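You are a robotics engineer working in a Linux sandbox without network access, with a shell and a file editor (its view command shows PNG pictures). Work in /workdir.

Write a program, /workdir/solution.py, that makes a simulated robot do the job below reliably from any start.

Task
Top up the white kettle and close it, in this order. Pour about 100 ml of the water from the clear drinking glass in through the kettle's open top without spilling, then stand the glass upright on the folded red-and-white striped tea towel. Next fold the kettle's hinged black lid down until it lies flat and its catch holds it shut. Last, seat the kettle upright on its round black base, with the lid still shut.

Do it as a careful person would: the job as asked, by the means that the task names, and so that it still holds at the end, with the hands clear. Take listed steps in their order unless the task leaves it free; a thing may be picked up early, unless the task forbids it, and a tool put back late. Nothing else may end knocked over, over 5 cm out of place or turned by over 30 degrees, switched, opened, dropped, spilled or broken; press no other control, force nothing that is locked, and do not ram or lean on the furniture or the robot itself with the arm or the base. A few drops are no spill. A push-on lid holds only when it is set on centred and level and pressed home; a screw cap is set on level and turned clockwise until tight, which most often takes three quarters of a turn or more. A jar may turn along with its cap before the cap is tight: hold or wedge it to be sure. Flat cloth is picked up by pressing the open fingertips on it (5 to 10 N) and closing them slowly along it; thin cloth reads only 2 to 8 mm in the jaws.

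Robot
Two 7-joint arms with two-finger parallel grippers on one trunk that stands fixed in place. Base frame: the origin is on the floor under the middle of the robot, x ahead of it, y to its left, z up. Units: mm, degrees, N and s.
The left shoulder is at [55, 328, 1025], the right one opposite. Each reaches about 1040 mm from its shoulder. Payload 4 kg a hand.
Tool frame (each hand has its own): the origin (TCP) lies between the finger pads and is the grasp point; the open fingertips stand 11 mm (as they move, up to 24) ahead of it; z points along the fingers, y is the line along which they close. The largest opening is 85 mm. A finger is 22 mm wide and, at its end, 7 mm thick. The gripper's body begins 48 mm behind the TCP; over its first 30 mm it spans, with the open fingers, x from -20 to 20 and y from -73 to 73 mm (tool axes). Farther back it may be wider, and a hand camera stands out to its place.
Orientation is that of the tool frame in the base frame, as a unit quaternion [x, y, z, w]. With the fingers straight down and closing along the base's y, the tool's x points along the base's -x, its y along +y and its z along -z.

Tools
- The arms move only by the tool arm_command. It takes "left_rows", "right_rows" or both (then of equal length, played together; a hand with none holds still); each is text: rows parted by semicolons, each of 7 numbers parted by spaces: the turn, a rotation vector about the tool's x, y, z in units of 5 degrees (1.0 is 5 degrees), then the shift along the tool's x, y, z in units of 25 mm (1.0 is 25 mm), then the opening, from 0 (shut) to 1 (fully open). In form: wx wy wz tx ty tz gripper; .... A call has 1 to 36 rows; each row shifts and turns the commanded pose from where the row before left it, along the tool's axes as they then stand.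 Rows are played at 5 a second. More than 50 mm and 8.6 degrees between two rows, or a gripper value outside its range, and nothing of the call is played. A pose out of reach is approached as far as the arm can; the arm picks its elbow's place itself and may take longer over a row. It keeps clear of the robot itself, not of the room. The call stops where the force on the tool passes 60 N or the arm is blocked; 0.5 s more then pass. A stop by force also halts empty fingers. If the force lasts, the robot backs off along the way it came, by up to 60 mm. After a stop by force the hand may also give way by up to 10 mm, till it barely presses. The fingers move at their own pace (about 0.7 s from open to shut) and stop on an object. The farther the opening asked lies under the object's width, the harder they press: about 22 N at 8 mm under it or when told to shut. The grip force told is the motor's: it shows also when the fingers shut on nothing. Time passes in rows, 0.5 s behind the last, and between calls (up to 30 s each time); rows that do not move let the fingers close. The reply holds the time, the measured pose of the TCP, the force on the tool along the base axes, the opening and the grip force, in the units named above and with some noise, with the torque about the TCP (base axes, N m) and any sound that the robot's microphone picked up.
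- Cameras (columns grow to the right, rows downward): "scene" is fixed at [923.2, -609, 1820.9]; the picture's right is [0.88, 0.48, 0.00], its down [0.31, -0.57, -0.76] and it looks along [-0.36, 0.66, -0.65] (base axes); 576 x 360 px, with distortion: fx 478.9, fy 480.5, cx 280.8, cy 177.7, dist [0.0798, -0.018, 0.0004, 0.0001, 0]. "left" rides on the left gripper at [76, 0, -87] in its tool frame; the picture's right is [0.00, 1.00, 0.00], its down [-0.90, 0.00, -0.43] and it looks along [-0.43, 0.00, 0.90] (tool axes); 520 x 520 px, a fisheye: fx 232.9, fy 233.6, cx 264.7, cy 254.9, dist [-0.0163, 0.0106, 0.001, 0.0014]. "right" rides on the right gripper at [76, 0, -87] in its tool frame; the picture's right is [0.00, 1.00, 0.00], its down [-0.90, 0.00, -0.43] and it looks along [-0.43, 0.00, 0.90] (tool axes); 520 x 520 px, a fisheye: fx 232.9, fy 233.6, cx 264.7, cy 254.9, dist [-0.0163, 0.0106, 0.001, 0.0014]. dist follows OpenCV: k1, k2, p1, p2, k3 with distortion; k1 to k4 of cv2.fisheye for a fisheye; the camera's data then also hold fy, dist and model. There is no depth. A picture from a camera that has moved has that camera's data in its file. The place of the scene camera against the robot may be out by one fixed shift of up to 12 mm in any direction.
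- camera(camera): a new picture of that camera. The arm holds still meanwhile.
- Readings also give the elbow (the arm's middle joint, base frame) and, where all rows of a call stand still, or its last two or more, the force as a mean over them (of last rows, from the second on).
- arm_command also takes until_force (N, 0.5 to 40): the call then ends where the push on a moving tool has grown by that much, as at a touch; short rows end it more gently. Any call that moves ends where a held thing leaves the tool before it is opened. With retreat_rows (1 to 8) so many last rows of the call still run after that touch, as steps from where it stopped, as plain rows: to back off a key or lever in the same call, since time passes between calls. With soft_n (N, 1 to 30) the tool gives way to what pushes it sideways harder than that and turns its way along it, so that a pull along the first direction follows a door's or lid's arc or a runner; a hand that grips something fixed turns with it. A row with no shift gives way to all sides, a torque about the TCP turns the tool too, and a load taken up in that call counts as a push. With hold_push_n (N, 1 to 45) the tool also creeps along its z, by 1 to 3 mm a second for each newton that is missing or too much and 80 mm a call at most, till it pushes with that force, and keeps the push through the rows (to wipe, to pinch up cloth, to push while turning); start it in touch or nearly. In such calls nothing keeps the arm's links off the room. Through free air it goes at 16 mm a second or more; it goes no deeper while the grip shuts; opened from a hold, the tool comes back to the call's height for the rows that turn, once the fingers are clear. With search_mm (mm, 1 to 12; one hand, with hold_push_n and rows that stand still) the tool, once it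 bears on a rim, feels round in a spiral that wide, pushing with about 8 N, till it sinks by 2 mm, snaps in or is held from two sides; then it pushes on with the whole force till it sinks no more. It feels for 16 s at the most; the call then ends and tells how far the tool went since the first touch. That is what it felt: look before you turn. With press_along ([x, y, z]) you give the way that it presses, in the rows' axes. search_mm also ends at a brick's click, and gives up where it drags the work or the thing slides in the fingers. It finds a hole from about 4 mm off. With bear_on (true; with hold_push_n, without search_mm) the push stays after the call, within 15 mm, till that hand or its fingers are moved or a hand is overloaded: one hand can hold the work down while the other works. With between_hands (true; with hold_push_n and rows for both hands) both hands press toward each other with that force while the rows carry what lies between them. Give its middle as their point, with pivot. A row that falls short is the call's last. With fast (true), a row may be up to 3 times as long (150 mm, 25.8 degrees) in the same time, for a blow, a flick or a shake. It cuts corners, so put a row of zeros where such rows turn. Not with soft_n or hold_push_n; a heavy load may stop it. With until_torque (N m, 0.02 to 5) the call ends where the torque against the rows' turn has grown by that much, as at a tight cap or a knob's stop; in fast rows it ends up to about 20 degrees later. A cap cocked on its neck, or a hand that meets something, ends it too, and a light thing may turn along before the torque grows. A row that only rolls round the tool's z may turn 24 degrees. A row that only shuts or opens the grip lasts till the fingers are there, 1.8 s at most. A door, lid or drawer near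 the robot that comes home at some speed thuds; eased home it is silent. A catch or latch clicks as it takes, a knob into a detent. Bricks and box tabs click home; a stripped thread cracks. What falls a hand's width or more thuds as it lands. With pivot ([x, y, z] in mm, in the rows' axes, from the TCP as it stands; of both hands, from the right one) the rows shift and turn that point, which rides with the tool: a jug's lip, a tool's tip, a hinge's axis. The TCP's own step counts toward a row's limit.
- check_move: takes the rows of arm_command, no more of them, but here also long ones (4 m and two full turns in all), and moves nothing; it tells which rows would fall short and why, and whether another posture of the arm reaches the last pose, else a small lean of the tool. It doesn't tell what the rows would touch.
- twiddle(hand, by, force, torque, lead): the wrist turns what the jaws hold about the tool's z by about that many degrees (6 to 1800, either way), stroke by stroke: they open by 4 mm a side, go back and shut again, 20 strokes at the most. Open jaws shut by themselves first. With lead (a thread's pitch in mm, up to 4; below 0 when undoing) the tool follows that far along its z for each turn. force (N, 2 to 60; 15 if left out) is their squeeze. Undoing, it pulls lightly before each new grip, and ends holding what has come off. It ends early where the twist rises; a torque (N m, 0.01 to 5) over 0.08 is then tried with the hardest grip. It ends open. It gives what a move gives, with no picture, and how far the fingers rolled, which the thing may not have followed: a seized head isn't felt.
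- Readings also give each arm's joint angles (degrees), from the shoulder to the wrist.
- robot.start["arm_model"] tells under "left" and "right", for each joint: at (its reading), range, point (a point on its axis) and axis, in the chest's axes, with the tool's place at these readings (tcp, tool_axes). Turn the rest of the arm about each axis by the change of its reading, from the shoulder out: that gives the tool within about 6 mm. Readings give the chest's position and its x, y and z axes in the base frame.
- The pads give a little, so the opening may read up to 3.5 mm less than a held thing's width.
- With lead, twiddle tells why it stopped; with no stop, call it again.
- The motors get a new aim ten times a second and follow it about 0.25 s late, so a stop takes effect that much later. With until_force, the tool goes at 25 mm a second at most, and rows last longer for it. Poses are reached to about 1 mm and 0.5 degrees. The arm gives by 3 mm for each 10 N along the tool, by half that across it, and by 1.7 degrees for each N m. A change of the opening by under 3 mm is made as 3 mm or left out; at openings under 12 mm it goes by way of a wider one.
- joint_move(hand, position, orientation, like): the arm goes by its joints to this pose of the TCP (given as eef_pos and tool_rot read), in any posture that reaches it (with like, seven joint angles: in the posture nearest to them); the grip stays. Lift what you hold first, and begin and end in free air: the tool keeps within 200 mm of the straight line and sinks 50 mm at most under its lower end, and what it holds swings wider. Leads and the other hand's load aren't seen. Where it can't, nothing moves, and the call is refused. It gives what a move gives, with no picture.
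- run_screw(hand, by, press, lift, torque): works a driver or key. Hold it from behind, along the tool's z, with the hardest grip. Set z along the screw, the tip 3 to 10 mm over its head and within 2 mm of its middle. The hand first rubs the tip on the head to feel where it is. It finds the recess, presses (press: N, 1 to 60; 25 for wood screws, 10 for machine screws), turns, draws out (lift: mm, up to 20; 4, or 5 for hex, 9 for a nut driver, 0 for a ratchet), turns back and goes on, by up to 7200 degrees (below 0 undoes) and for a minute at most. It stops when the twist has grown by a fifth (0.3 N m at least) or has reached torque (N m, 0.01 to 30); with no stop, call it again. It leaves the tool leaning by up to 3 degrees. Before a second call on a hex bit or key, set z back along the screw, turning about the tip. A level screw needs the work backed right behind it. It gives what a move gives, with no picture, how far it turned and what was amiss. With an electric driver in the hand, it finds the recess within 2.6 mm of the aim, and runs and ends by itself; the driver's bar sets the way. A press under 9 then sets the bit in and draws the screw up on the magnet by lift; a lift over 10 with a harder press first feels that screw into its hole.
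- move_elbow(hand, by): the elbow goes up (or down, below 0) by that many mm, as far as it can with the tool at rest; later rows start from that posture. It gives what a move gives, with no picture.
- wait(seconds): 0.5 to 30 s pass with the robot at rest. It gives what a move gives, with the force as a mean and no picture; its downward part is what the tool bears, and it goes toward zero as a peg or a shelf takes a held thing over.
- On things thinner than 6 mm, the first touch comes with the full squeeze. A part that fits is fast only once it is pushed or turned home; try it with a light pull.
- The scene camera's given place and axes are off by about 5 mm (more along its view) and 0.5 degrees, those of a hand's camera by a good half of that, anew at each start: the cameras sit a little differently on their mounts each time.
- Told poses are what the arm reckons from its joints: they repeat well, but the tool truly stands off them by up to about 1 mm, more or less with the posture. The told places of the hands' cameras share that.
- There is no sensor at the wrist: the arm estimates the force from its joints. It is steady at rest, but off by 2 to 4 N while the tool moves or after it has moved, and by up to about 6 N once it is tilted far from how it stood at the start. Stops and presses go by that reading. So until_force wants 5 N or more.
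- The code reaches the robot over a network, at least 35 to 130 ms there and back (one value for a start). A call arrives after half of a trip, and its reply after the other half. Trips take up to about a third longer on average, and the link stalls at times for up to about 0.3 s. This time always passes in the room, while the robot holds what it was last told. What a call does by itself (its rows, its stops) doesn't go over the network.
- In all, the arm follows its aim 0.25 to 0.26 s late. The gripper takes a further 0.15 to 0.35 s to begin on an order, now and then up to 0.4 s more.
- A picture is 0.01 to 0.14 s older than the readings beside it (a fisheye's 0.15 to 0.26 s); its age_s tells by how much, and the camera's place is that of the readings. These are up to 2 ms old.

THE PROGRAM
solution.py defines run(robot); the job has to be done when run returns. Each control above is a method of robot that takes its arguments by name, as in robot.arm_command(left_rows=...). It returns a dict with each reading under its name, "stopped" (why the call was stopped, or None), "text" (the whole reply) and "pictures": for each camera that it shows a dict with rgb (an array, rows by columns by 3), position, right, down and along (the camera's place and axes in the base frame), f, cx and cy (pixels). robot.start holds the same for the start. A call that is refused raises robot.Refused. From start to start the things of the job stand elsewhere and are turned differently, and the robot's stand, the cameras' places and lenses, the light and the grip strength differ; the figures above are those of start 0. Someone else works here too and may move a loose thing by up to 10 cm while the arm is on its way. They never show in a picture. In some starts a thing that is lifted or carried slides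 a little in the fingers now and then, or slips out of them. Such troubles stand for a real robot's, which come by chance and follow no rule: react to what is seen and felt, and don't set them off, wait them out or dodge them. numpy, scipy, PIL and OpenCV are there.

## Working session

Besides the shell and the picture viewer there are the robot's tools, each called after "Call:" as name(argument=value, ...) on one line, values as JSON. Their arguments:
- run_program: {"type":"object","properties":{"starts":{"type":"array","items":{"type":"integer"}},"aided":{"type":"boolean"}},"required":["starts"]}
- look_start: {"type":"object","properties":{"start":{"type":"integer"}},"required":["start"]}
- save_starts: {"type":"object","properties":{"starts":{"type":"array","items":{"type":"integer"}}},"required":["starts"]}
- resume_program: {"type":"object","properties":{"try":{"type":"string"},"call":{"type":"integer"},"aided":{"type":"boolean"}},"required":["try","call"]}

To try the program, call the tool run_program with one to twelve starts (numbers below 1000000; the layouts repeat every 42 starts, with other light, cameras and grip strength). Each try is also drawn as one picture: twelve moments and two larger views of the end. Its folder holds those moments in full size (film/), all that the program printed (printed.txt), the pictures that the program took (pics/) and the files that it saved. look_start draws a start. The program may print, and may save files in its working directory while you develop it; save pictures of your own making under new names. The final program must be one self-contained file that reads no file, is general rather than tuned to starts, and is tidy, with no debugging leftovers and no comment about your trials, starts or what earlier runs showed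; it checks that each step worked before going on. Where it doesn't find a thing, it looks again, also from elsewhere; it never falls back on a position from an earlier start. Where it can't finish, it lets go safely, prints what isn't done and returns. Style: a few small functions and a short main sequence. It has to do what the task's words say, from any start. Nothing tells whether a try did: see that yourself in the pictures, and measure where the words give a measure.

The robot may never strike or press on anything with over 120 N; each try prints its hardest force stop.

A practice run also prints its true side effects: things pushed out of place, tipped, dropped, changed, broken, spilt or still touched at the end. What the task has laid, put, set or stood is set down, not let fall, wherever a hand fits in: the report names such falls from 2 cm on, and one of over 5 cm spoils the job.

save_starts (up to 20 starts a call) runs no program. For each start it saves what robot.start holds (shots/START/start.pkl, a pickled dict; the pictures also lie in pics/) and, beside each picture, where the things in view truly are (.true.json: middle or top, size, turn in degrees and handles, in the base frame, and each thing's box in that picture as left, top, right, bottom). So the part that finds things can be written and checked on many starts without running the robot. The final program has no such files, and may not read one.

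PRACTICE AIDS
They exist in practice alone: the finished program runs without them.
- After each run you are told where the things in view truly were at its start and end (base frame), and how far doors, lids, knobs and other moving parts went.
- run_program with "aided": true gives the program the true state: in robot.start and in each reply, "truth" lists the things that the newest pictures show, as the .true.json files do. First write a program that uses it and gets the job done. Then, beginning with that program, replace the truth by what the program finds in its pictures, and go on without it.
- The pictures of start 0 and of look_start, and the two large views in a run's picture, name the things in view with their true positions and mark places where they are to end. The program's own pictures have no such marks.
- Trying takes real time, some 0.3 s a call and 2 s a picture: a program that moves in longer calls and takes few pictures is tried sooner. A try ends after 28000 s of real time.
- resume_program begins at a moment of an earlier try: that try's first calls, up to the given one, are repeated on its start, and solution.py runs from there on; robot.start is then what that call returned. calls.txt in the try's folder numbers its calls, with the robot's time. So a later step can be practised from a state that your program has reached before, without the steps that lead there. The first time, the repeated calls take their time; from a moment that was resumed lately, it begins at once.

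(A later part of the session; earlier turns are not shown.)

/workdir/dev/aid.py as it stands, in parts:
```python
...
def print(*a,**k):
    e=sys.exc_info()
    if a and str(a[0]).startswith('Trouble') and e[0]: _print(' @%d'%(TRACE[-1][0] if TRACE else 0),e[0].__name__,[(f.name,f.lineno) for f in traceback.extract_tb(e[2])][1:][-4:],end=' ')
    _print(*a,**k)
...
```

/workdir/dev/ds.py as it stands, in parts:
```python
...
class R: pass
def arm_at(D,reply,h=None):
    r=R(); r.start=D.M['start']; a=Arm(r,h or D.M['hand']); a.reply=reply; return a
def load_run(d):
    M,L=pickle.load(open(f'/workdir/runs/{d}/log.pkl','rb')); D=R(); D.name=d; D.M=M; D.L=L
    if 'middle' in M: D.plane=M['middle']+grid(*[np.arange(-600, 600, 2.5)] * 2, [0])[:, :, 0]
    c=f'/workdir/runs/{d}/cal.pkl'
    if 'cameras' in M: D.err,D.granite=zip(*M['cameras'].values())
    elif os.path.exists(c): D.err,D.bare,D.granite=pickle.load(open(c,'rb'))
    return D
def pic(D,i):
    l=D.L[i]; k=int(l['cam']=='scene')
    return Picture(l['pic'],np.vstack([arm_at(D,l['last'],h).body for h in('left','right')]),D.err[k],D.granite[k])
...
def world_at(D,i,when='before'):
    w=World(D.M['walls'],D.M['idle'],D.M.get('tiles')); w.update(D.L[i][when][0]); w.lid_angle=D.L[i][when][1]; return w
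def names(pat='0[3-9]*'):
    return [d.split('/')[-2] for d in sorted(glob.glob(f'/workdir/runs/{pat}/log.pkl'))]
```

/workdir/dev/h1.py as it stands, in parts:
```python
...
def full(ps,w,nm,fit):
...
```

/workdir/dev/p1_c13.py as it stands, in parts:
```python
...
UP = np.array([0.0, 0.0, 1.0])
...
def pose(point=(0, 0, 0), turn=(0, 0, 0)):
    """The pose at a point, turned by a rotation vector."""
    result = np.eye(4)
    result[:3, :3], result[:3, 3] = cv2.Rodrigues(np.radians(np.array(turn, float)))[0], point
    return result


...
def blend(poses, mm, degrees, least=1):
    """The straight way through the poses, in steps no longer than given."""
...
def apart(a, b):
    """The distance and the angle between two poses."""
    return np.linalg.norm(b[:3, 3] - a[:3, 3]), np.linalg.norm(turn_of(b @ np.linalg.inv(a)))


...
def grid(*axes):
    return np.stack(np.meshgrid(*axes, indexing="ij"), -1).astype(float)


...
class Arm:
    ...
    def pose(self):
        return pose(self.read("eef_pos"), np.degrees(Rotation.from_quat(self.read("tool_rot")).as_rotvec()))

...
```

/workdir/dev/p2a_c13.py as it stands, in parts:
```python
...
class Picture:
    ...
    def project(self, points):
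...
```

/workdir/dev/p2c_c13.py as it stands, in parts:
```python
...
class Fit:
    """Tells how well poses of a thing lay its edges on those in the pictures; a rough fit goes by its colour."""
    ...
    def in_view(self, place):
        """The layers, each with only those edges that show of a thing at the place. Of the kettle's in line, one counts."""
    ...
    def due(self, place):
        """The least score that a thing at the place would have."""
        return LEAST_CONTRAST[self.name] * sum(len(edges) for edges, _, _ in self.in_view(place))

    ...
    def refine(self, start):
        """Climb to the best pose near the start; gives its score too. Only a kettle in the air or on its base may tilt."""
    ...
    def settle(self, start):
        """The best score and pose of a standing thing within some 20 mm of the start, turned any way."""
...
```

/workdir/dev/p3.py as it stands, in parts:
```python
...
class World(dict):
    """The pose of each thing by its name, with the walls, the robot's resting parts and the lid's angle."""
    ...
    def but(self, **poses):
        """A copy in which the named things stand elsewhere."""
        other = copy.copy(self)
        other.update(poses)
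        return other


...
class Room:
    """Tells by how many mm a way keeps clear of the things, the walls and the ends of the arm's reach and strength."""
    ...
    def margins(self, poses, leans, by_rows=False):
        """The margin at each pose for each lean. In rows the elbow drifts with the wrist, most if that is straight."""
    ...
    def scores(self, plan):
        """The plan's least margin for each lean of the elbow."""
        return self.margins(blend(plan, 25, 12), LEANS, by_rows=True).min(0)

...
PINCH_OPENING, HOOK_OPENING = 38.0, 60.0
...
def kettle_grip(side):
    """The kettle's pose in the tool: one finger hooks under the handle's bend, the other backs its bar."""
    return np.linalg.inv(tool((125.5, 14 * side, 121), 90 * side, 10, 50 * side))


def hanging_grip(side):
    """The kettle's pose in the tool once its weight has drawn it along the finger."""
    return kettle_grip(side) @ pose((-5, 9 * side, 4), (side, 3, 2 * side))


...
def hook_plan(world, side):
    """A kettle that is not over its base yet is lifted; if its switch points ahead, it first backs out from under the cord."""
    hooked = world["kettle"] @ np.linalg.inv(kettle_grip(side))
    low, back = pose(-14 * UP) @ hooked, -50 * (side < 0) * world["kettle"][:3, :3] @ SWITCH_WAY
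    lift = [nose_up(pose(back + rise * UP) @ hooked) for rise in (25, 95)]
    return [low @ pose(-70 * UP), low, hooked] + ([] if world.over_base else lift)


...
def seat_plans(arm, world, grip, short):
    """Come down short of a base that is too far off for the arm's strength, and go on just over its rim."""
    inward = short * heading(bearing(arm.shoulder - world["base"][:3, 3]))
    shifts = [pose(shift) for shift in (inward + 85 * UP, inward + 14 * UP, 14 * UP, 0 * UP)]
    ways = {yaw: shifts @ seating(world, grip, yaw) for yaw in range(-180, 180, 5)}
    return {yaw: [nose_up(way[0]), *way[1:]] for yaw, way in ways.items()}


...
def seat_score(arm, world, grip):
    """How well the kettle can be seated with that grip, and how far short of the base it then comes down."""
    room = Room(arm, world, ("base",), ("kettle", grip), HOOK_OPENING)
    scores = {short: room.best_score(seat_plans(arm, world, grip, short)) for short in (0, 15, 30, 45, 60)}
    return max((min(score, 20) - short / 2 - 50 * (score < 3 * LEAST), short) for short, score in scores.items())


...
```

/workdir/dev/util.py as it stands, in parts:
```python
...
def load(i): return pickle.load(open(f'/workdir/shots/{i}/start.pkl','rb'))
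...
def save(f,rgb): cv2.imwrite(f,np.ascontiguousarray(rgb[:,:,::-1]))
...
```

Call:
run_program(starts=[16827,20091,20030,20040,20115,20028,20041,20060,20019,20003,20114,20025])

```text
start 16827: the program ran to its end; ended at 444 s after 337 calls; force stops 0; side effects: none; picture: runs/080_start16827/film.png
truly, at the start (base frame, mm): drinking glass middle [913.0, -94.0, 956.0], turned 20.0 degrees; kettle middle [844.0, 81.0, 1008.0], turned -177.0 degrees; folded tea towel middle [570.0, 314.0, 918.0], turned -165.0 degrees; kettle lid middle [822.0, 80.0, 1166.0], turned to 81.8 degrees (shut 0.0, open 82.0); kettle base top [953.0, 324.0, 927.0], turned -107.0 degrees
truly, at the end (base frame, mm): drinking glass middle [574.0, 320.0, 973.0], turned 52.0 degrees; kettle middle [931.0, 344.0, 1024.0], turned 131.0 degrees; folded tea towel middle [570.0, 314.0, 918.0], turned -165.0 degrees; kettle lid middle [949.0, 322.0, 1125.0], turned to -0.0 degrees (shut 0.0, open 82.0); kettle base middle [953.0, 324.0, 921.0], turned -17.0 degrees; kettle base cord middle [1048.0, 277.0, 962.0]; kettle base plug middle [1088.0, 140.0, 1080.0], turned -90.0 degrees; empty condensed milk tin middle [1030.0, 30.0, 951.0], turned -180.0 degrees; top kitchen unit drawer middle [725.0, 199.0, 787.0], slid to 0.0 (shut 0.0, open 475.0); washing-up liquid cap middle [1008.0, -69.0, 1091.0], turned -90.0 degrees; bottle of washing-up liquid middle [1008.0, -69.0, 1002.0], turned -90.0 degrees
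truly, parts that move: kettle lid turns from 0 (shut) to 82 (open) degrees: 81.8 at the start, -0 to 82 on the way, -0 at the end; kettle switch turns from 0 (shut) to 14 (open) degrees: 0 at the start, 0 to 0 on the way, 0 at the end; top kitchen unit drawer slides from 0 (shut) to 475 (open) mm: 0 at the start, 0 to 0 on the way, 0 at the end; second kitchen unit drawer slides from 0 (shut) to 475 (open) mm: 0 at the start, 0 to 0 on the way, 0 at the end; tap spout turns from 0 (shut) to 60 (open) degrees: 0 at the start, 0 to 0 on the way, 0 at the end; tap lever turns from 0 (shut) to 40 (open) degrees: -0 at the start, -0 to -0 on the way, -0 at the end
l w2About 101 ml were poured.
 UNSEEN42 to UNSEEN44 to UNSEEN48 to REFUSED it found no way there; nothing moved [  10.9   -3.7  -86.4  136.  -128.9  -98.3   37.3] REFUSED it found no way there; nothing moved [  17.   -15.2  -90.4  134.9 -138.1  -94.9   42.6] UNSEEN52 to UNSEEN56 to UNSEEN60 to [249 click]All done.
 cpu60

start 20091: the program ran to its end; ended at 300 s after 202 calls; force stops 0; side effects: none; picture: runs/080_start20091/film.png
truly, at the start (base frame, mm): drinking glass middle [432.0, 472.0, 956.0], turned -49.0 degrees; kettle middle [620.0, 570.0, 1008.0], turned -45.0 degrees; folded tea towel middle [300.0, 601.0, 918.0], turned 142.0 degrees; kettle lid middle [636.0, 555.0, 1166.0], turned to 81.8 degrees (shut 0.0, open 82.0); kettle base top [392.0, 832.0, 927.0], turned 132.0 degrees; kettle switch middle [569.0, 484.0, 932.0], turned to 0.0 degrees (shut 0.0, open 14.0); top kitchen unit drawer middle [408.0, 618.0, 787.0], slid to 0.0 (shut 0.0, open 475.0)
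truly, at the end (base frame, mm): drinking glass middle [300.0, 599.0, 973.0], turned -17.0 degrees; kettle middle [412.0, 812.0, 1024.0], turned -41.0 degrees; folded tea towel middle [300.0, 601.0, 918.0], turned 142.0 degrees; kettle lid middle [392.0, 831.0, 1125.0], turned to -0.0 degrees (shut 0.0, open 82.0); kettle switch middle [367.0, 724.0, 948.0], turned to 0.0 degrees (shut 0.0, open 14.0); kettle base middle [392.0, 832.0, 921.0], turned -138.0 degrees; kettle base cord middle [573.0, 772.0, 971.0]; top kitchen unit drawer middle [408.0, 618.0, 787.0], slid to 0.0 (shut 0.0, open 475.0); kettle base plug middle [705.0, 833.0, 1080.0], turned -45.0 degrees; empty condensed milk tin middle [742.0, 714.0, 951.0], turned -135.0 degrees; second kitchen unit drawer middle [408.0, 618.0, 642.0], slid to 0.0 (shut 0.0, open 475.0)
truly, parts that move: kettle lid turns from 0 (shut) to 82 (open) degrees: 81.8 at the start, -0 to 81.8 on the way, -0 at the end; kettle switch turns from 0 (shut) to 14 (open) degrees: 0 at the start, 0 to 0 on the way, 0 at the end; top kitchen unit drawer slides from 0 (shut) to 475 (open) mm: 0 at the start, 0 to 0 on the way, 0 at the end; second kitchen unit drawer slides from 0 (shut) to 475 (open) mm: 0 at the start, 0 to 0 on the way, 0 at the end; tap spout turns from 0 (shut) to 60 (open) degrees: 0 at the start, 0 to 0 on the way, 0 at the end
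l w2About 100 ml were poured.
 [132 click]All done.
 cpu46

start 20030: the program ran to its end; ended at 409 s after 292 calls; force stops 0; side effects: none; picture: runs/080_start20030/film.png
truly, at the start (base frame, mm): drinking glass middle [902.0, -114.0, 956.0], turned -77.0 degrees; kettle middle [856.0, 117.0, 1008.0], turned -2.0 degrees; folded tea towel middle [598.0, 216.0, 918.0], turned -31.0 degrees; kettle lid middle [878.0, 117.0, 1166.0], turned to 81.8 degrees (shut 0.0, open 82.0); kettle base top [818.0, 327.0, 927.0], turned -177.0 degrees
truly, at the end (base frame, mm): drinking glass middle [593.0, 211.0, 973.0], turned -56.0 degrees; kettle middle [797.0, 349.0, 1024.0], turned 130.0 degrees; folded tea towel middle [598.0, 216.0, 918.0], turned -31.0 degrees; kettle lid middle [815.0, 327.0, 1125.0], turned to -0.0 degrees (shut 0.0, open 82.0); kettle base top [818.0, 327.0, 927.0], turned -177.0 degrees; kettle base middle [818.0, 327.0, 921.0], turned -87.0 degrees; top kitchen unit drawer middle [725.0, 199.0, 787.0], slid to 0.0 (shut 0.0, open 475.0); kettle base cord middle [1001.0, 206.0, 948.0]; kettle base plug middle [1088.0, 140.0, 1080.0], turned -90.0 degrees; empty condensed milk tin middle [1030.0, 30.0, 951.0], turned -180.0 degrees; washing-up liquid cap middle [1008.0, -69.0, 1091.0], turned -90.0 degrees; bottle of washing-up liquid middle [1008.0, -69.0, 1002.0], turned -90.0 degrees; second kitchen unit drawer middle [725.0, 199.0, 642.0], slid to 0.0 (shut 0.0, open 475.0)
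truly, parts that move: kettle lid turns from 0 (shut) to 82 (open) degrees: 81.8 at the start, -0 to 81.9 on the way, -0 at the end; kettle switch turns from 0 (shut) to 14 (open) degrees: 0 at the start, 0 to 0 on the way, 0 at the end; top kitchen unit drawer slides from 0 (shut) to 475 (open) mm: 0 at the start, 0 to 0 on the way, 0 at the end; tap spout turns from 0 (shut) to 60 (open) degrees: 0 at the start, 0 to 0 on the way, 0 at the end; tap lever turns from 0 (shut) to 40 (open) degrees: -0 at the start, -0 to -0 on the way, -0 at the end; second kitchen unit drawer slides from 0 (shut) to 475 (open) mm: 0 at the start, 0 to 0 on the way, 0 at the end
l w2About 98 ml were poured.
 [205 click]All done.
 cpu50

start 20040: the program ran to its end; ended at 404 s after 297 calls; force stops 0; side effects: none; picture: runs/080_start20040/film.png
truly, at the start (base frame, mm): drinking glass middle [578.0, -30.0, 956.0], turned 70.0 degrees; kettle middle [781.0, 143.0, 1008.0], turned 2.0 degrees; folded tea towel middle [705.0, 362.0, 918.0], turned 129.0 degrees; kettle lid middle [803.0, 144.0, 1166.0], turned to 81.8 degrees (shut 0.0, open 82.0); kettle base top [926.0, 457.0, 927.0], turned -180.0 degrees
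truly, at the end (base frame, mm): drinking glass middle [702.0, 365.0, 973.0], turned 69.0 degrees; kettle middle [926.0, 427.0, 1024.0], turned -84.0 degrees; folded tea towel middle [705.0, 362.0, 918.0], turned 129.0 degrees; kettle lid middle [924.0, 455.0, 1125.0], turned to -0.0 degrees (shut 0.0, open 82.0); kettle base top [926.0, 457.0, 927.0], turned -180.0 degrees; kettle switch middle [833.0, 393.0, 948.0], turned to 0.0 degrees (shut 0.0, open 14.0); kettle base middle [926.0, 457.0, 921.0], turned -90.0 degrees; kettle base cord middle [1051.0, 301.0, 951.0]; top kitchen unit drawer middle [725.0, 249.0, 787.0], slid to 0.0 (shut 0.0, open 475.0); kettle base plug middle [1088.0, 190.0, 1080.0], turned -90.0 degrees; empty condensed milk tin middle [1030.0, 80.0, 951.0], turned -180.0 degrees
truly, parts that move: kettle lid turns from 0 (shut) to 82 (open) degrees: 81.8 at the start, -0 to 81.9 on the way, -0 at the end; kettle switch turns from 0 (shut) to 14 (open) degrees: 0 at the start, 0 to 0 on the way, 0 at the end; top kitchen unit drawer slides from 0 (shut) to 475 (open) mm: 0 at the start, 0 to 0 on the way, 0 at the end; second kitchen unit drawer slides from 0 (shut) to 475 (open) mm: 0 at the start, 0 to 0 on the way, 0 at the end; tap spout turns from 0 (shut) to 60 (open) degrees: 0 at the start, 0 to 0 on the way, 0 at the end
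l w2About 101 ml were poured.
 UNSEEN30 to [202 click]All done.
 cpu51

start 20115: the program ran to its end; ended at 372 s after 268 calls; force stops 0; side effects: none; picture: runs/080_start20115/film.png
truly, at the start (base frame, mm): drinking glass middle [535.0, -100.0, 956.0], turned 31.0 degrees; kettle middle [760.0, 28.0, 1008.0], turned -4.0 degrees; folded tea towel middle [695.0, 361.0, 918.0], turned 104.0 degrees; kettle lid middle [782.0, 27.0, 1166.0], turned to 81.8 degrees (shut 0.0, open 82.0); kettle base top [928.0, 339.0, 927.0], turned -180.0 degrees
truly, at the end (base frame, mm): drinking glass middle [676.0, 346.0, 973.0], turned 32.0 degrees; kettle middle [902.0, 362.0, 1024.0], turned 132.0 degrees; folded tea towel middle [695.0, 361.0, 918.0], turned 104.0 degrees; kettle lid middle [921.0, 341.0, 1125.0], turned to -0.0 degrees (shut 0.0, open 82.0); kettle base middle [928.0, 339.0, 921.0], turned -90.0 degrees; kettle base cord middle [1052.0, 198.0, 942.0]; kettle base plug middle [1088.0, 140.0, 1080.0], turned -90.0 degrees; top kitchen unit drawer middle [725.0, 199.0, 787.0], slid to 0.0 (shut 0.0, open 475.0); empty condensed milk tin middle [1030.0, 30.0, 951.0], turned -180.0 degrees; washing-up liquid cap middle [1008.0, -69.0, 1091.0], turned -90.0 degrees; bottle of washing-up liquid middle [1008.0, -69.0, 1002.0], turned -90.0 degrees; second kitchen unit drawer middle [725.0, 199.0, 642.0], slid to 0.0 (shut 0.0, open 475.0)
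truly, parts that move: kettle lid turns from 0 (shut) to 82 (open) degrees: 81.8 at the start, -0 to 81.9 on the way, -0 at the end; kettle switch turns from 0 (shut) to 14 (open) degrees: 0 at the start, 0 to 0 on the way, 0 at the end; top kitchen unit drawer slides from 0 (shut) to 475 (open) mm: 0 at the start, 0 to 0 on the way, 0 at the end; second kitchen unit drawer slides from 0 (shut) to 475 (open) mm: 0 at the start, 0 to 0 on the way, 0 at the end
l w2About 103 ml were poured.
 [178 click]All done.
 cpu44

start 20028: the program ran to its end; ended at 511 s after 364 calls; force stops 0; side effects: none; picture: runs/080_start20028/film.png
truly, at the start (base frame, mm): drinking glass middle [387.0, -359.0, 956.0], turned -87.0 degrees; kettle middle [603.0, -590.0, 1008.0], turned -147.0 degrees; folded tea towel middle [574.0, -286.0, 918.0], turned -105.0 degrees; kettle lid middle [585.0, -602.0, 1166.0], turned to 81.8 degrees (shut 0.0, open 82.0); kettle base top [868.0, -479.0, 927.0], turned -137.0 degrees; kettle switch middle [530.0, -522.0, 932.0], turned to 0.0 degrees (shut 0.0, open 14.0); door lever middle [8.0, 660.0, 1021.0], turned to -0.0 degrees (shut 0.0, open 40.0); kettle base middle [868.0, -479.0, 921.0], turned -47.0 degrees
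truly, at the end (base frame, mm): drinking glass middle [568.0, -288.0, 973.0], turned 155.0 degrees; kettle middle [863.0, -531.0, 1027.0], turned -128.0 degrees; folded tea towel middle [574.0, -286.0, 918.0], turned -105.0 degrees; kettle lid middle [874.0, -507.0, 1129.0], turned to -0.0 degrees (shut 0.0, open 82.0); kettle switch middle [776.0, -492.0, 946.0], turned to 0.0 degrees (shut 0.0, open 14.0); kettle base middle [889.0, -508.0, 921.0], turned -44.0 degrees; kettle base cord middle [888.0, -584.0, 958.0]; kettle base plug middle [833.0, -705.0, 1080.0], turned -135.0 degrees; empty condensed milk tin middle [714.0, -742.0, 951.0], turned 135.0 degrees; door lever middle [8.0, 660.0, 1021.0], turned to -0.0 degrees (shut 0.0, open 40.0); bottle of washing-up liquid middle [629.0, -797.0, 1002.0], turned -135.0 degrees
truly, parts that move: kettle lid turns from 0 (shut) to 82 (open) degrees: 81.8 at the start, -0 to 81.8 on the way, -0 at the end; kettle switch turns from 0 (shut) to 14 (open) degrees: 0 at the start, 0 to 0 on the way, 0 at the end; door lever turns from 0 (shut) to 40 (open) degrees: -0 at the start, -0 to -0 on the way, -0 at the end; tap spout turns from 0 (shut) to 60 (open) degrees: 0 at the start, 0 to 0 on the way, 0 at the end; tap lever turns from 0 (shut) to 40 (open) degrees: -0 at the start, -0 to -0 on the way, -0 at the end; second kitchen unit drawer slides from 0 (shut) to 475 (open) mm: 0 at the start, 0 to 0 on the way, 0 at the end
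r w2About 97 ml were poured.
 [142 click] UNSEEN92 baAll done.
 cpu90

start 20041: the program ran to its end; ended at 327 s after 219 calls; force stops 0; side effects: none; picture: runs/080_start20041/film.png
truly, at the start (base frame, mm): drinking glass middle [649.0, -24.0, 956.0], turned -72.0 degrees; kettle middle [843.0, 109.0, 1008.0], turned -102.0 degrees; folded tea towel middle [571.0, 227.0, 918.0], turned -1.0 degrees; kettle lid middle [839.0, 88.0, 1166.0], turned to 81.8 degrees (shut 0.0, open 82.0); kettle base top [915.0, 357.0, 927.0], turned 89.0 degrees
truly, at the end (base frame, mm): drinking glass middle [568.0, 225.0, 973.0], turned -80.0 degrees; kettle middle [913.0, 326.0, 1024.0], turned -99.0 degrees; folded tea towel middle [571.0, 227.0, 918.0], turned -1.0 degrees; kettle lid middle [918.0, 353.0, 1125.0], turned to -0.0 degrees (shut 0.0, open 82.0); kettle base top [915.0, 357.0, 927.0], turned 89.0 degrees; kettle switch middle [813.0, 318.0, 948.0], turned to 0.0 degrees (shut 0.0, open 14.0); kettle base middle [915.0, 357.0, 921.0], turned 179.0 degrees; kettle base cord middle [971.0, 196.0, 966.0]; top kitchen unit drawer middle [725.0, 249.0, 787.0], slid to 0.0 (shut 0.0, open 475.0); kettle base plug middle [1088.0, 190.0, 1080.0], turned -90.0 degrees; empty condensed milk tin middle [1030.0, 80.0, 951.0], turned -180.0 degrees; washing-up liquid cap middle [1008.0, -19.0, 1091.0], turned -90.0 degrees; bottle of washing-up liquid middle [1008.0, -19.0, 1002.0], turned -90.0 degrees; second kitchen unit drawer middle [725.0, 249.0, 642.0], slid to 0.0 (shut 0.0, open 475.0)
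truly, parts that move: kettle lid turns from 0 (shut) to 82 (open) degrees: 81.8 at the start, -0 to 81.8 on the way, -0 at the end; kettle switch turns from 0 (shut) to 14 (open) degrees: 0 at the start, 0 to 0 on the way, 0 at the end; top kitchen unit drawer slides from 0 (shut) to 475 (open) mm: 0 at the start, 0 to 0 on the way, 0 at the end; tap spout turns from 0 (shut) to 60 (open) degrees: 0 at the start, 0 to 0 on the way, 0 at the end; second kitchen unit drawer slides from 0 (shut) to 475 (open) mm: 0 at the start, 0 to 0 on the way, 0 at the end
l w2About 95 ml were poured.
 [144 click]All done.
 cpu60

start 20060: the program ran to its end; ended at 282 s after 202 calls; force stops 0; side effects: none; picture: runs/080_start20060/film.png
truly, at the start (base frame, mm): drinking glass middle [455.0, -486.0, 956.0], turned -147.0 degrees; kettle middle [635.0, -585.0, 1008.0], turned -148.0 degrees; folded tea towel middle [544.0, -330.0, 918.0], turned -48.0 degrees; kettle lid middle [617.0, -597.0, 1166.0], turned to 81.8 degrees (shut 0.0, open 82.0); kettle base top [868.0, -479.0, 927.0], turned 178.0 degrees; kettle switch middle [564.0, -515.0, 932.0], turned to 0.0 degrees (shut 0.0, open 14.0); door lever middle [8.0, 660.0, 1021.0], turned to -0.0 degrees (shut 0.0, open 40.0); kettle base middle [868.0, -479.0, 921.0], turned -92.0 degrees
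truly, at the end (base frame, mm): drinking glass middle [546.0, -332.0, 973.0], turned 113.0 degrees; kettle middle [844.0, -500.0, 1024.0], turned -143.0 degrees; folded tea towel middle [544.0, -330.0, 918.0], turned -48.0 degrees; kettle lid middle [867.0, -484.0, 1125.0], turned to -0.0 degrees (shut 0.0, open 82.0); kettle switch middle [767.0, -437.0, 948.0], turned to 0.0 degrees (shut 0.0, open 14.0); kettle base middle [871.0, -481.0, 921.0], turned -90.0 degrees; kettle base cord middle [881.0, -611.0, 951.0]; kettle base plug middle [833.0, -705.0, 1080.0], turned -135.0 degrees; door lever middle [8.0, 660.0, 1021.0], turned to -0.0 degrees (shut 0.0, open 40.0); empty condensed milk tin middle [714.0, -742.0, 951.0], turned 135.0 degrees
truly, parts that move: kettle lid turns from 0 (shut) to 82 (open) degrees: 81.8 at the start, -0 to 81.8 on the way, -0 at the end; kettle switch turns from 0 (shut) to 14 (open) degrees: 0 at the start, 0 to 0 on the way, 0 at the end; door lever turns from 0 (shut) to 40 (open) degrees: -0 at the start, -0 to -0 on the way, -0 at the end; second kitchen unit drawer slides from 0 (shut) to 475 (open) mm: 0 at the start, 0 to 0 on the way, 0 at the end; tap spout turns from 0 (shut) to 60 (open) degrees: 0 at the start, 0 to 0 on the way, 0 at the end
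r w2About 100 ml were poured.
 [130 click]All done.
 cpu37

start 20019: the program ran to its end; ended at 458 s after 305 calls; force stops 0; side effects: none; picture: runs/080_start20019/film.png
truly, at the start (base frame, mm): drinking glass middle [913.0, -94.0, 956.0], turned 20.0 degrees; kettle middle [844.0, 81.0, 1008.0], turned -177.0 degrees; folded tea towel middle [570.0, 314.0, 918.0], turned -165.0 degrees; kettle lid middle [822.0, 80.0, 1166.0], turned to 81.8 degrees (shut 0.0, open 82.0); kettle base top [953.0, 324.0, 927.0], turned -107.0 degrees
truly, at the end (base frame, mm): drinking glass middle [568.0, 314.0, 973.0], turned 54.0 degrees; kettle middle [937.0, 349.0, 1024.0], turned 122.0 degrees; folded tea towel middle [570.0, 314.0, 918.0], turned -165.0 degrees; kettle lid middle [952.0, 325.0, 1125.0], turned to -0.0 degrees (shut 0.0, open 82.0); kettle base middle [953.0, 324.0, 921.0], turned -17.0 degrees; kettle base cord middle [1048.0, 277.0, 962.0]; kettle base plug middle [1088.0, 140.0, 1080.0], turned -90.0 degrees; top kitchen unit drawer middle [725.0, 199.0, 787.0], slid to 0.0 (shut 0.0, open 475.0); empty condensed milk tin middle [1030.0, 30.0, 951.0], turned 180.0 degrees; washing-up liquid cap middle [1008.0, -69.0, 1091.0], turned -90.0 degrees; bottle of washing-up liquid middle [1008.0, -69.0, 1002.0], turned -90.0 degrees; second kitchen unit drawer middle [725.0, 199.0, 642.0], slid to 0.0 (shut 0.0, open 475.0)
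truly, parts that move: kettle lid turns from 0 (shut) to 82 (open) degrees: 81.8 at the start, -0 to 81.9 on the way, -0 at the end; kettle switch turns from 0 (shut) to 14 (open) degrees: 0 at the start, 0 to 0 on the way, 0 at the end; top kitchen unit drawer slides from 0 (shut) to 475 (open) mm: 0 at the start, 0 to 0 on the way, 0 at the end; second kitchen unit drawer slides from 0 (shut) to 475 (open) mm: 0 at the start, 0 to 0 on the way, 0 at the end; tap spout turns from 0 (shut) to 60 (open) degrees: 0 at the start, 0 to 0 on the way, 0 at the end; tap lever turns from 0 (shut) to 40 (open) degrees: -0 at the start, -0 to -0 on the way, -0 at the end
l w2About 108 ml were poured.
 [219 click]All done.
 cpu58

start 20003: the program ran to its end; ended at 285 s after 211 calls; force stops 0; side effects: none; picture: runs/080_start20003/film.png
truly, at the start (base frame, mm): drinking glass middle [670.0, -66.0, 956.0], turned 63.0 degrees; kettle middle [840.0, 53.0, 1008.0], turned 97.0 degrees; folded tea towel middle [556.0, 152.0, 918.0], turned 6.0 degrees; kettle lid middle [837.0, 75.0, 1166.0], turned to 81.8 degrees (shut 0.0, open 82.0); kettle base top [880.0, 346.0, 927.0], turned 89.0 degrees
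truly, at the end (base frame, mm): drinking glass middle [553.0, 151.0, 973.0], turned 76.0 degrees; kettle middle [854.0, 367.0, 1024.0], turned 139.0 degrees; folded tea towel middle [556.0, 152.0, 918.0], turned 6.0 degrees; kettle lid middle [875.0, 348.0, 1125.0], turned to -0.0 degrees (shut 0.0, open 82.0); kettle base top [880.0, 346.0, 927.0], turned 89.0 degrees; kettle base cord middle [957.0, 176.0, 968.0]; kettle base middle [880.0, 346.0, 921.0], turned 179.0 degrees; top kitchen unit drawer middle [725.0, 199.0, 787.0], slid to 0.0 (shut 0.0, open 475.0); kettle base plug middle [1088.0, 140.0, 1080.0], turned -90.0 degrees; empty condensed milk tin middle [1030.0, 30.0, 951.0], turned -180.0 degrees; washing-up liquid cap middle [1008.0, -69.0, 1091.0], turned -90.0 degrees; bottle of washing-up liquid middle [1008.0, -69.0, 1002.0], turned -90.0 degrees; second kitchen unit drawer middle [725.0, 199.0, 642.0], slid to 0.0 (shut 0.0, open 475.0)
truly, parts that move: kettle lid turns from 0 (shut) to 82 (open) degrees: 81.8 at the start, -0 to 81.8 on the way, -0 at the end; kettle switch turns from 0 (shut) to 14 (open) degrees: 0 at the start, 0 to 0 on the way, 0 at the end; top kitchen unit drawer slides from 0 (shut) to 475 (open) mm: 0 at the start, 0 to 0 on the way, 0 at the end; second kitchen unit drawer slides from 0 (shut) to 475 (open) mm: 0 at the start, 0 to 0 on the way, 0 at the end; tap spout turns from 0 (shut) to 60 (open) degrees: 0 at the start, 0 to 0 on the way, 0 at the end
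l w2About 98 ml were poured.
 [138 click]All done.
 cpu40

start 20114: the program ran to its end; ended at 434 s after 325 calls; force stops 0; side effects: none; picture: runs/080_start20114/film.png
truly, at the start (base frame, mm): drinking glass middle [902.0, -114.0, 956.0], turned -77.0 degrees; kettle middle [856.0, 117.0, 1008.0], turned -2.0 degrees; folded tea towel middle [598.0, 216.0, 918.0], turned -31.0 degrees; kettle lid middle [878.0, 117.0, 1166.0], turned to 81.8 degrees (shut 0.0, open 82.0); kettle base top [818.0, 327.0, 927.0], turned -177.0 degrees
truly, at the end (base frame, mm): drinking glass middle [594.0, 215.0, 973.0], turned -46.0 degrees; kettle middle [794.0, 351.0, 1024.0], turned 132.0 degrees; folded tea towel middle [598.0, 216.0, 918.0], turned -31.0 degrees; kettle lid middle [813.0, 330.0, 1125.0], turned to -0.0 degrees (shut 0.0, open 82.0); kettle base top [818.0, 327.0, 927.0], turned -177.0 degrees; kettle base middle [818.0, 327.0, 921.0], turned -87.0 degrees; top kitchen unit drawer middle [725.0, 199.0, 787.0], slid to 0.0 (shut 0.0, open 475.0); kettle base cord middle [1001.0, 206.0, 948.0]; kettle base plug middle [1088.0, 140.0, 1080.0], turned -90.0 degrees; empty condensed milk tin middle [1030.0, 30.0, 951.0], turned -180.0 degrees; washing-up liquid cap middle [1008.0, -69.0, 1091.0], turned -90.0 degrees; second kitchen unit drawer middle [725.0, 199.0, 642.0], slid to 0.0 (shut 0.0, open 475.0); bottle of washing-up liquid middle [1008.0, -69.0, 1002.0], turned -90.0 degrees
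truly, parts that move: kettle lid turns from 0 (shut) to 82 (open) degrees: 81.8 at the start, -0 to 81.9 on the way, -0 at the end; kettle switch turns from 0 (shut) to 14 (open) degrees: 0 at the start, 0 to 0 on the way, 0 at the end; top kitchen unit drawer slides from 0 (shut) to 475 (open) mm: 0 at the start, 0 to 0 on the way, 0 at the end; tap spout turns from 0 (shut) to 60 (open) degrees: 0 at the start, 0 to 0 on the way, 0 at the end; tap lever turns from 0 (shut) to 40 (open) degrees: -0 at the start, -0 to -0 on the way, -0 at the end; second kitchen unit drawer slides from 0 (shut) to 475 (open) mm: 0 at the start, 0 to 0 on the way, 0 at the end
l w2About 96 ml were poured.
 [240 click]All done.
 cpu42

start 20025: the program ran to its end; ended at 456 s after 304 calls; force stops 0; side effects: none; picture: runs/080_start20025/film.png
truly, at the start (base frame, mm): drinking glass middle [669.0, -95.0, 956.0], turned -72.0 degrees; kettle middle [893.0, 59.0, 1008.0], turned -102.0 degrees; folded tea towel middle [615.0, 358.0, 918.0], turned -76.0 degrees; kettle lid middle [889.0, 38.0, 1166.0], turned to 81.8 degrees (shut 0.0, open 82.0); kettle base top [916.0, 377.0, 927.0], turned 180.0 degrees
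truly, at the end (base frame, mm): drinking glass middle [616.0, 359.0, 973.0], turned -52.0 degrees; kettle middle [912.0, 344.0, 1024.0], turned -96.0 degrees; folded tea towel middle [615.0, 358.0, 918.0], turned -76.0 degrees; kettle lid middle [915.0, 372.0, 1125.0], turned to -0.0 degrees (shut 0.0, open 82.0); kettle base top [916.0, 377.0, 927.0], turned 180.0 degrees; kettle switch middle [813.0, 331.0, 948.0], turned to 0.0 degrees (shut 0.0, open 14.0); kettle base middle [916.0, 377.0, 921.0], turned -90.0 degrees; top kitchen unit drawer middle [775.0, 199.0, 787.0], slid to 0.0 (shut 0.0, open 475.0); kettle base cord middle [1071.0, 232.0, 949.0]; kettle base plug middle [1138.0, 140.0, 1080.0], turned -90.0 degrees; empty condensed milk tin middle [1080.0, 30.0, 951.0], turned -180.0 degrees; second kitchen unit drawer middle [775.0, 199.0, 642.0], slid to 0.0 (shut 0.0, open 475.0)
truly, parts that move: kettle lid turns from 0 (shut) to 82 (open) degrees: 81.8 at the start, -0 to 81.9 on the way, -0 at the end; kettle switch turns from 0 (shut) to 14 (open) degrees: 0 at the start, 0 to 0 on the way, 0 at the end; top kitchen unit drawer slides from 0 (shut) to 475 (open) mm: 0 at the start, 0 to 0 on the way, 0 at the end; second kitchen unit drawer slides from 0 (shut) to 475 (open) mm: 0 at the start, 0 to 0 on the way, 0 at the end; tap spout turns from 0 (shut) to 60 (open) degrees: 0 at the start, 0 to 0 on the way, 0 at the end
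l w2About 100 ml were poured.
 [225 click]All done.
 cpu77
```

```bash
cd /workdir/dev; cat pv.py; cat > j5.py <<'E'
from ds import *
D=load_run('080_start16827')
for i in range(40,64,2):
    l=D.L[i]
    if 'before' not in l: print(i,l['where']); continue
    w=world_at(D,i); P=[pic(D,i),pic(D,i+1)]; fit=Fit(P,w,'towel'); s,p=fit.refine(w['towel'])
    print(i,l['name'],w['towel'][:2,3],'score %.0f due %.0f'%(s,fit.due(p)),p[:2,3],[len(e) for e,_,_ in fit.in_view(p)])
D=load_run('080_start20115')
last=None
for i,l in enumerate(D.L):
    if 'after' in l and l['cam']!='scene':
        v=np.r_[l['after'][0]['towel'][:2,3],l['after'][0]['glass'][:3,3]].round()
        if i>24 and (last is None or np.abs(v-last).max()>1): print(i,l['where'][-3:],v)
        last=v
E
python j5.py; python pv.py 080_start16827 300 42 44 48 52 56 60 62 43
```

```text
from ds import *
D=load_run(sys.argv[1]); ims=[]
for a in sys.argv[3:]:
    p=D.L[int(a)]['pic']; im=np.clip(255*(p['rgb']/255.)**0.75,0,255).astype(np.uint8); s=int(sys.argv[2])
    im=cv2.resize(im,(s,s)) if im.shape[0]==520 else cv2.resize(im[:,108:468],(s,s)); cv2.putText(im,a,(2,14),0,0.5,(255,255,0),1); ims.append(im)
util.save('v.png',util.grid(ims,min(len(ims),1600//s)))
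40 ['attempt', 'pour']
42 towel [562.5 313.2] score 34 due 36 [574.5 315.7] [81]
44 towel [562.5 313.2] score 31 due 57 [567.3 318.5] [126]
46 ['attempt', 'stand_glass', 'approach', 'look_for']
48 towel [562.5 313.2] score 12 due 53 [571.4 329.6] [117]
50 ['attempt', 'stand_glass', 'approach', 'look_for']
52 towel [562.5 313.2] score 139 due 97 [571.1 315.6] [216]
54 ['attempt', 'stand_glass', 'approach', 'look_for']
56 towel [562.5 313.2] score 83 due 97 [579.5 316.8] [216]
58 ['attempt', 'stand_glass', 'approach', 'look_for']
60 towel [575.4 319.9] score 14 due 31 [575.4 319.9] [69]
62 glass [575.4 319.9] score 50 due 36 [574.7 318.7] [81]
30 ['approach', 'observe', 'observe'] [ 693.  362.  627.  320. 1017.]
32 ['stand_glass', 'observe', 'observe'] [693. 362. 689. 356. 927.]
```

View /workdir/dev/v.png

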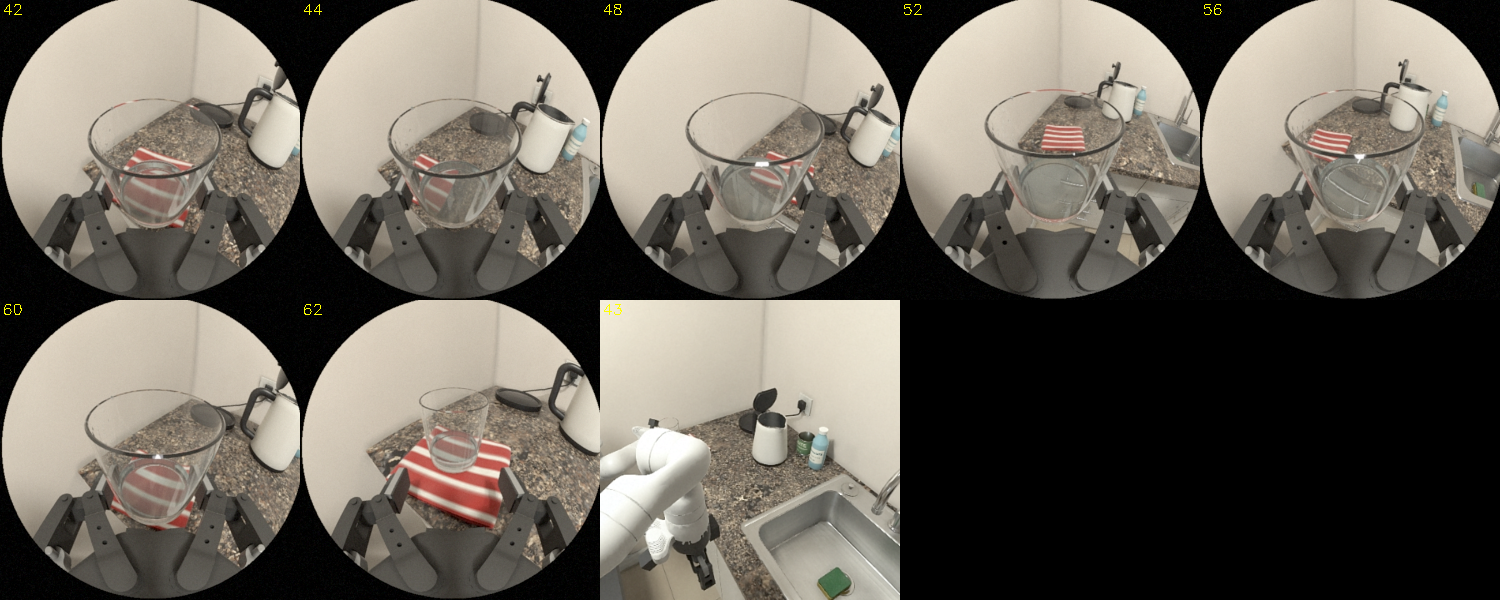

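```bash
cd /workdir/dev; cat > j6.py <<'E'
from ds import *
D=load_run(sys.argv[1]); T=[]; g=None
for i in range(6,len(D.L)-1):
    l=D.L[i]
    if l['cam']=='scene' or 'after' not in l: continue
    if 'stand_glass' in l['where']: g=l['after'][0]['glass']; i0=i
    if g is None or l['grip'] and l['grip'][0]=='glass': continue
    w=world_at(D,i,'after'); P=[pic(D,i),pic(D,i+1)]; fit=Fit(P,w,'glass'); s,p=fit.settle(g)
    a=arm_at(D,l['last']); room=Room(a,World(w.walls,w.own_body[:1]).but(glass=g),(),None,a.width)
    m=room.margins(a.pose[None],np.array([a.lean]))
    print(i,l['n'],l['where'][-4:-2],l['name'],'glass %.0f'%s,p[:2,3],'margin %.0f'%m.min())
    u,v=P[1].project(g[:3,3]+40*UP).astype(int); im=cv2.resize(np.pad(P[1].data['rgb'],((60,60),(60,60),(0,0)))[v+10:v+110,u+10:u+110],(220,220),interpolation=cv2.INTER_CUBIC); cv2.putText(im,str(i),(2,14),0,0.5,(255,255,0),1); T.append(im)
util.save('v.png',util.grid(T,7))
E
python j6.py 080_start20115
```

```text
32 106 ['attempt', 'stand_glass'] glass glass 99 [689.4 356.4] margin 38
34 123 ['arrange_kettle', 'approach'] kettle glass 25 [690.7 357.1] margin 45
36 128 ['arrange_kettle', 'approach'] kettle glass 25 [691.5 355.8] margin 105
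38 152 ['best_side', 'arrange_kettle'] kettle glass 35 [692.4 351.1] margin 26
40 166 ['shut_lid', 'approach'] kettle glass 39 [692.8 356.5] margin 107
42 176 ['shut_lid', 'approach'] kettle glass 43 [691.5 355.8] margin 44
44 182 ['attempt', 'shut_lid'] kettle glass 72 [691.2 352.2] margin 86
46 193 ['inspect', 'approach'] base glass 57 [690.6 355.3] margin 58
48 201 ['inspect', 'approach'] kettle glass 83 [689.3 347.6] margin 99
50 213 ['hook_kettle', 'approach'] kettle glass 7 [693.9 360.6] margin 28
52 223 ['carry_kettle', 'hook_kettle'] None glass 10 [690.7 357.1] margin 90
54 239 ['lower_kettle', 'approach'] base glass 48 [690.7 357.1] margin 35
56 243 ['carry_kettle', 'lower_kettle'] base glass 33 [694.1 357.3] margin 25
58 248 ['carry_kettle', 'unhook'] None glass 26 [693.5 355.2] margin 23
60 254 ['carry_kettle', 'unhook'] kettle glass 36 [673.5 342. ] margin -15
62 264 ['inspect', 'approach'] kettle glass 50 [681.8 341.6] margin 79
64 267 ['attempt', 'seat_kettle'] base glass 43 [680.6 334.6] margin 79
```

View /workdir/dev/v.png

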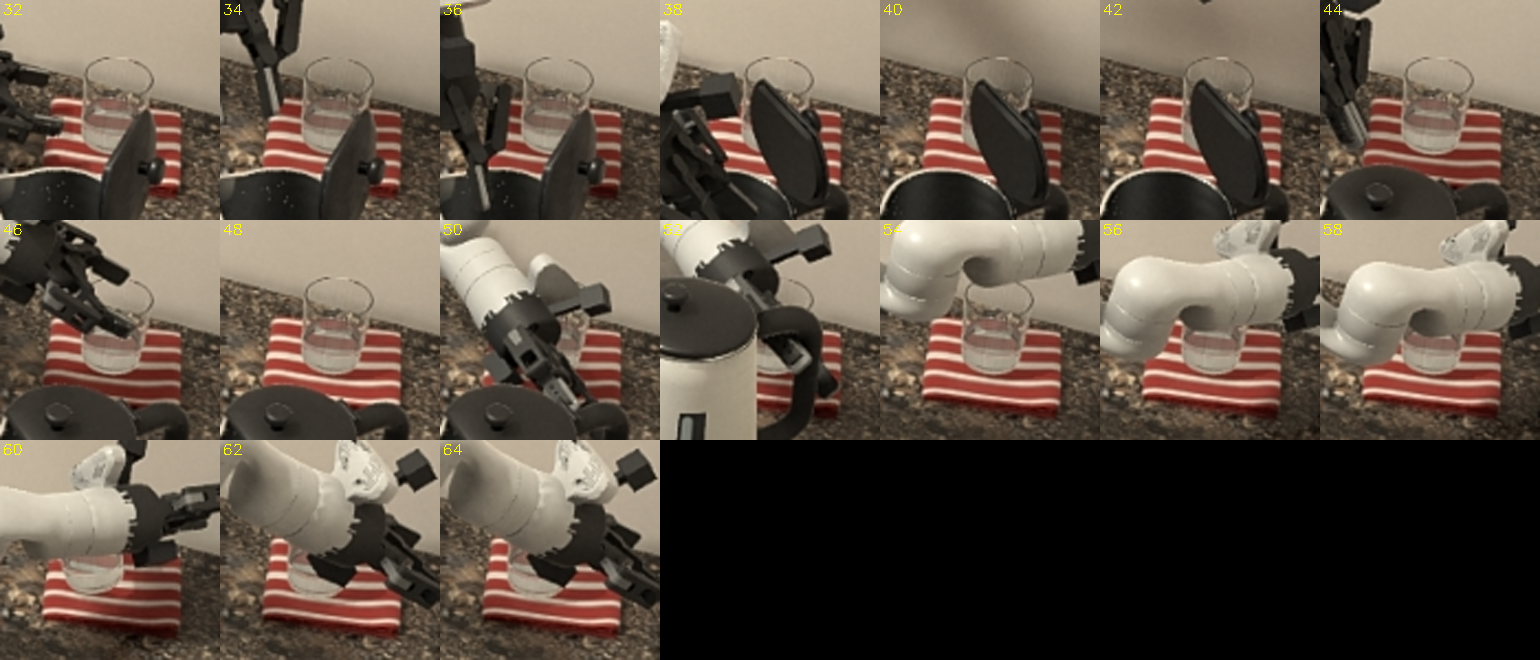

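```bash
cd /workdir/dev; cat > j7.py <<'E'
from ds import *
import gc
rows=[]
for n in names('0[5-8]*'):
    try: D=load_run(n)
    except Exception as e: continue
    for i,l in enumerate(D.L):
        if l['cam']!='scene' and 'unhook' in l['where'] and 'after' in l and l.get('grip') and 'tiles' in D.M:
            w=world_at(D,i,'after'); a=arm_at(D,l['last']); side=min((1,-1),key=lambda s:apart(kettle_grip(s),l['grip'][1])[1])
            away,low=hook_plan(w,side)[:2]; room=Room(a,w,('kettle','base'))
            m=[room.margins(blend([low,low@pose(-d*UP)],5,5),np.array([a.lean])).min() for d in (1,45,70)]
            rows.append((n,int(n.split('start')[1])%42,side,m,dict(w),w.walls,w.own_body,D.M['hand'],l['grip'][1],{k:v for k,v in D.M['start'].items() if k not in('pictures','truth')}))
    del D; gc.collect()
pickle.dump(rows,open('j7.pkl','wb'))
print(len(rows))
for r in rows:
    if r[3][2]<8: print(r[0],r[1],r[2],np.array(r[3]).round())
E
python j7.py
```

```text
71
060_start4236 36 1 [6. 6. 6.]
061_start6336 36 1 [-1. -1. -1.]
062_start8400 0 -1 [11. -1. -2.]
062_start8412 12 -1 [7. 5. 3.]
063_start8411 11 -1 [-7. -7. -7.]
063_start8411 11 -1 [-11. -11. -11.]
064_start8425 25 1 [-3. -3. -3.]
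065_start8411 11 -1 [-106. -126. -138.]
066_start8411 11 -1 [-9. -9. -9.]
066_start8411 11 -1 [ -9. -11. -11.]
066_start8411 11 -1 [-17. -17. -17.]
067_start8438 38 1 [ 4.  4. -3.]
073_start12629 29 -1 [18. 12.  7.]
080_start20028 36 1 [-1. -1. -1.]
080_start20091 15 1 [ 8.  7. -3.]
080_start20115 39 -1 [  4.  -7. -17.]
```

```bash
cd /workdir/dev; cat > j8.py <<'E'
from ds import *
rows=pickle.load(open('j7.pkl','rb')); seen=set()
for n,k,side,m,poses,walls,own,hand,grip,start in rows[::-1]:
    if k in seen: continue
    seen.add(k); r=R(); r.start=start; a=Arm(r,hand); w=World(walls,own); w.update(poses); w.lid_angle=0
    out=[]
    for s in (1,-1):
        g=hanging_grip(s); room=Room(a,w,('base',),('kettle',g),HOOK_OPENING); empty=Room(a,w,('base','kettle'))
        best=np.full(3,-99.); sc,short=seat_score(a,w,g)
        for yaw,plan in seat_plans(a,w,g,short).items():
            x=room.scores(plan)
            if x.max()>0:
                away,low=hook_plan(w.but(kettle=plan[-1]@g),s)[:2]
                best=np.maximum(best,[x.max()]+[np.minimum(x,empty.scores([low,low@pose(-d*UP)])).max() for d in (45,70)])
        out.append((short,best.round()))
    o=out[0 if side==1 else 1][1]
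    if o[2]<15: print(k,n,side,np.round(m),out)
print(len(seen))
E
python j8.py
```

```text
39 080_start20115 -1 [  4.  -7. -17.] [(0, array([16., 16., 16.])), (0, array([19., -3., -5.]))]
27 080_start20019 -1 [9. 9. 9.] [(30, array([23., 23., 23.])), (0, array([18., 14., 14.]))]
11 080_start20003 -1 [15. 15. 15.] [(0, array([31., 31., 31.])), (0, array([16., 14., 14.]))]
1 073_start16801 -1 [13. 13. 13.] [(30, array([23., 23., 23.])), (0, array([18., 13., 13.]))]
40
```

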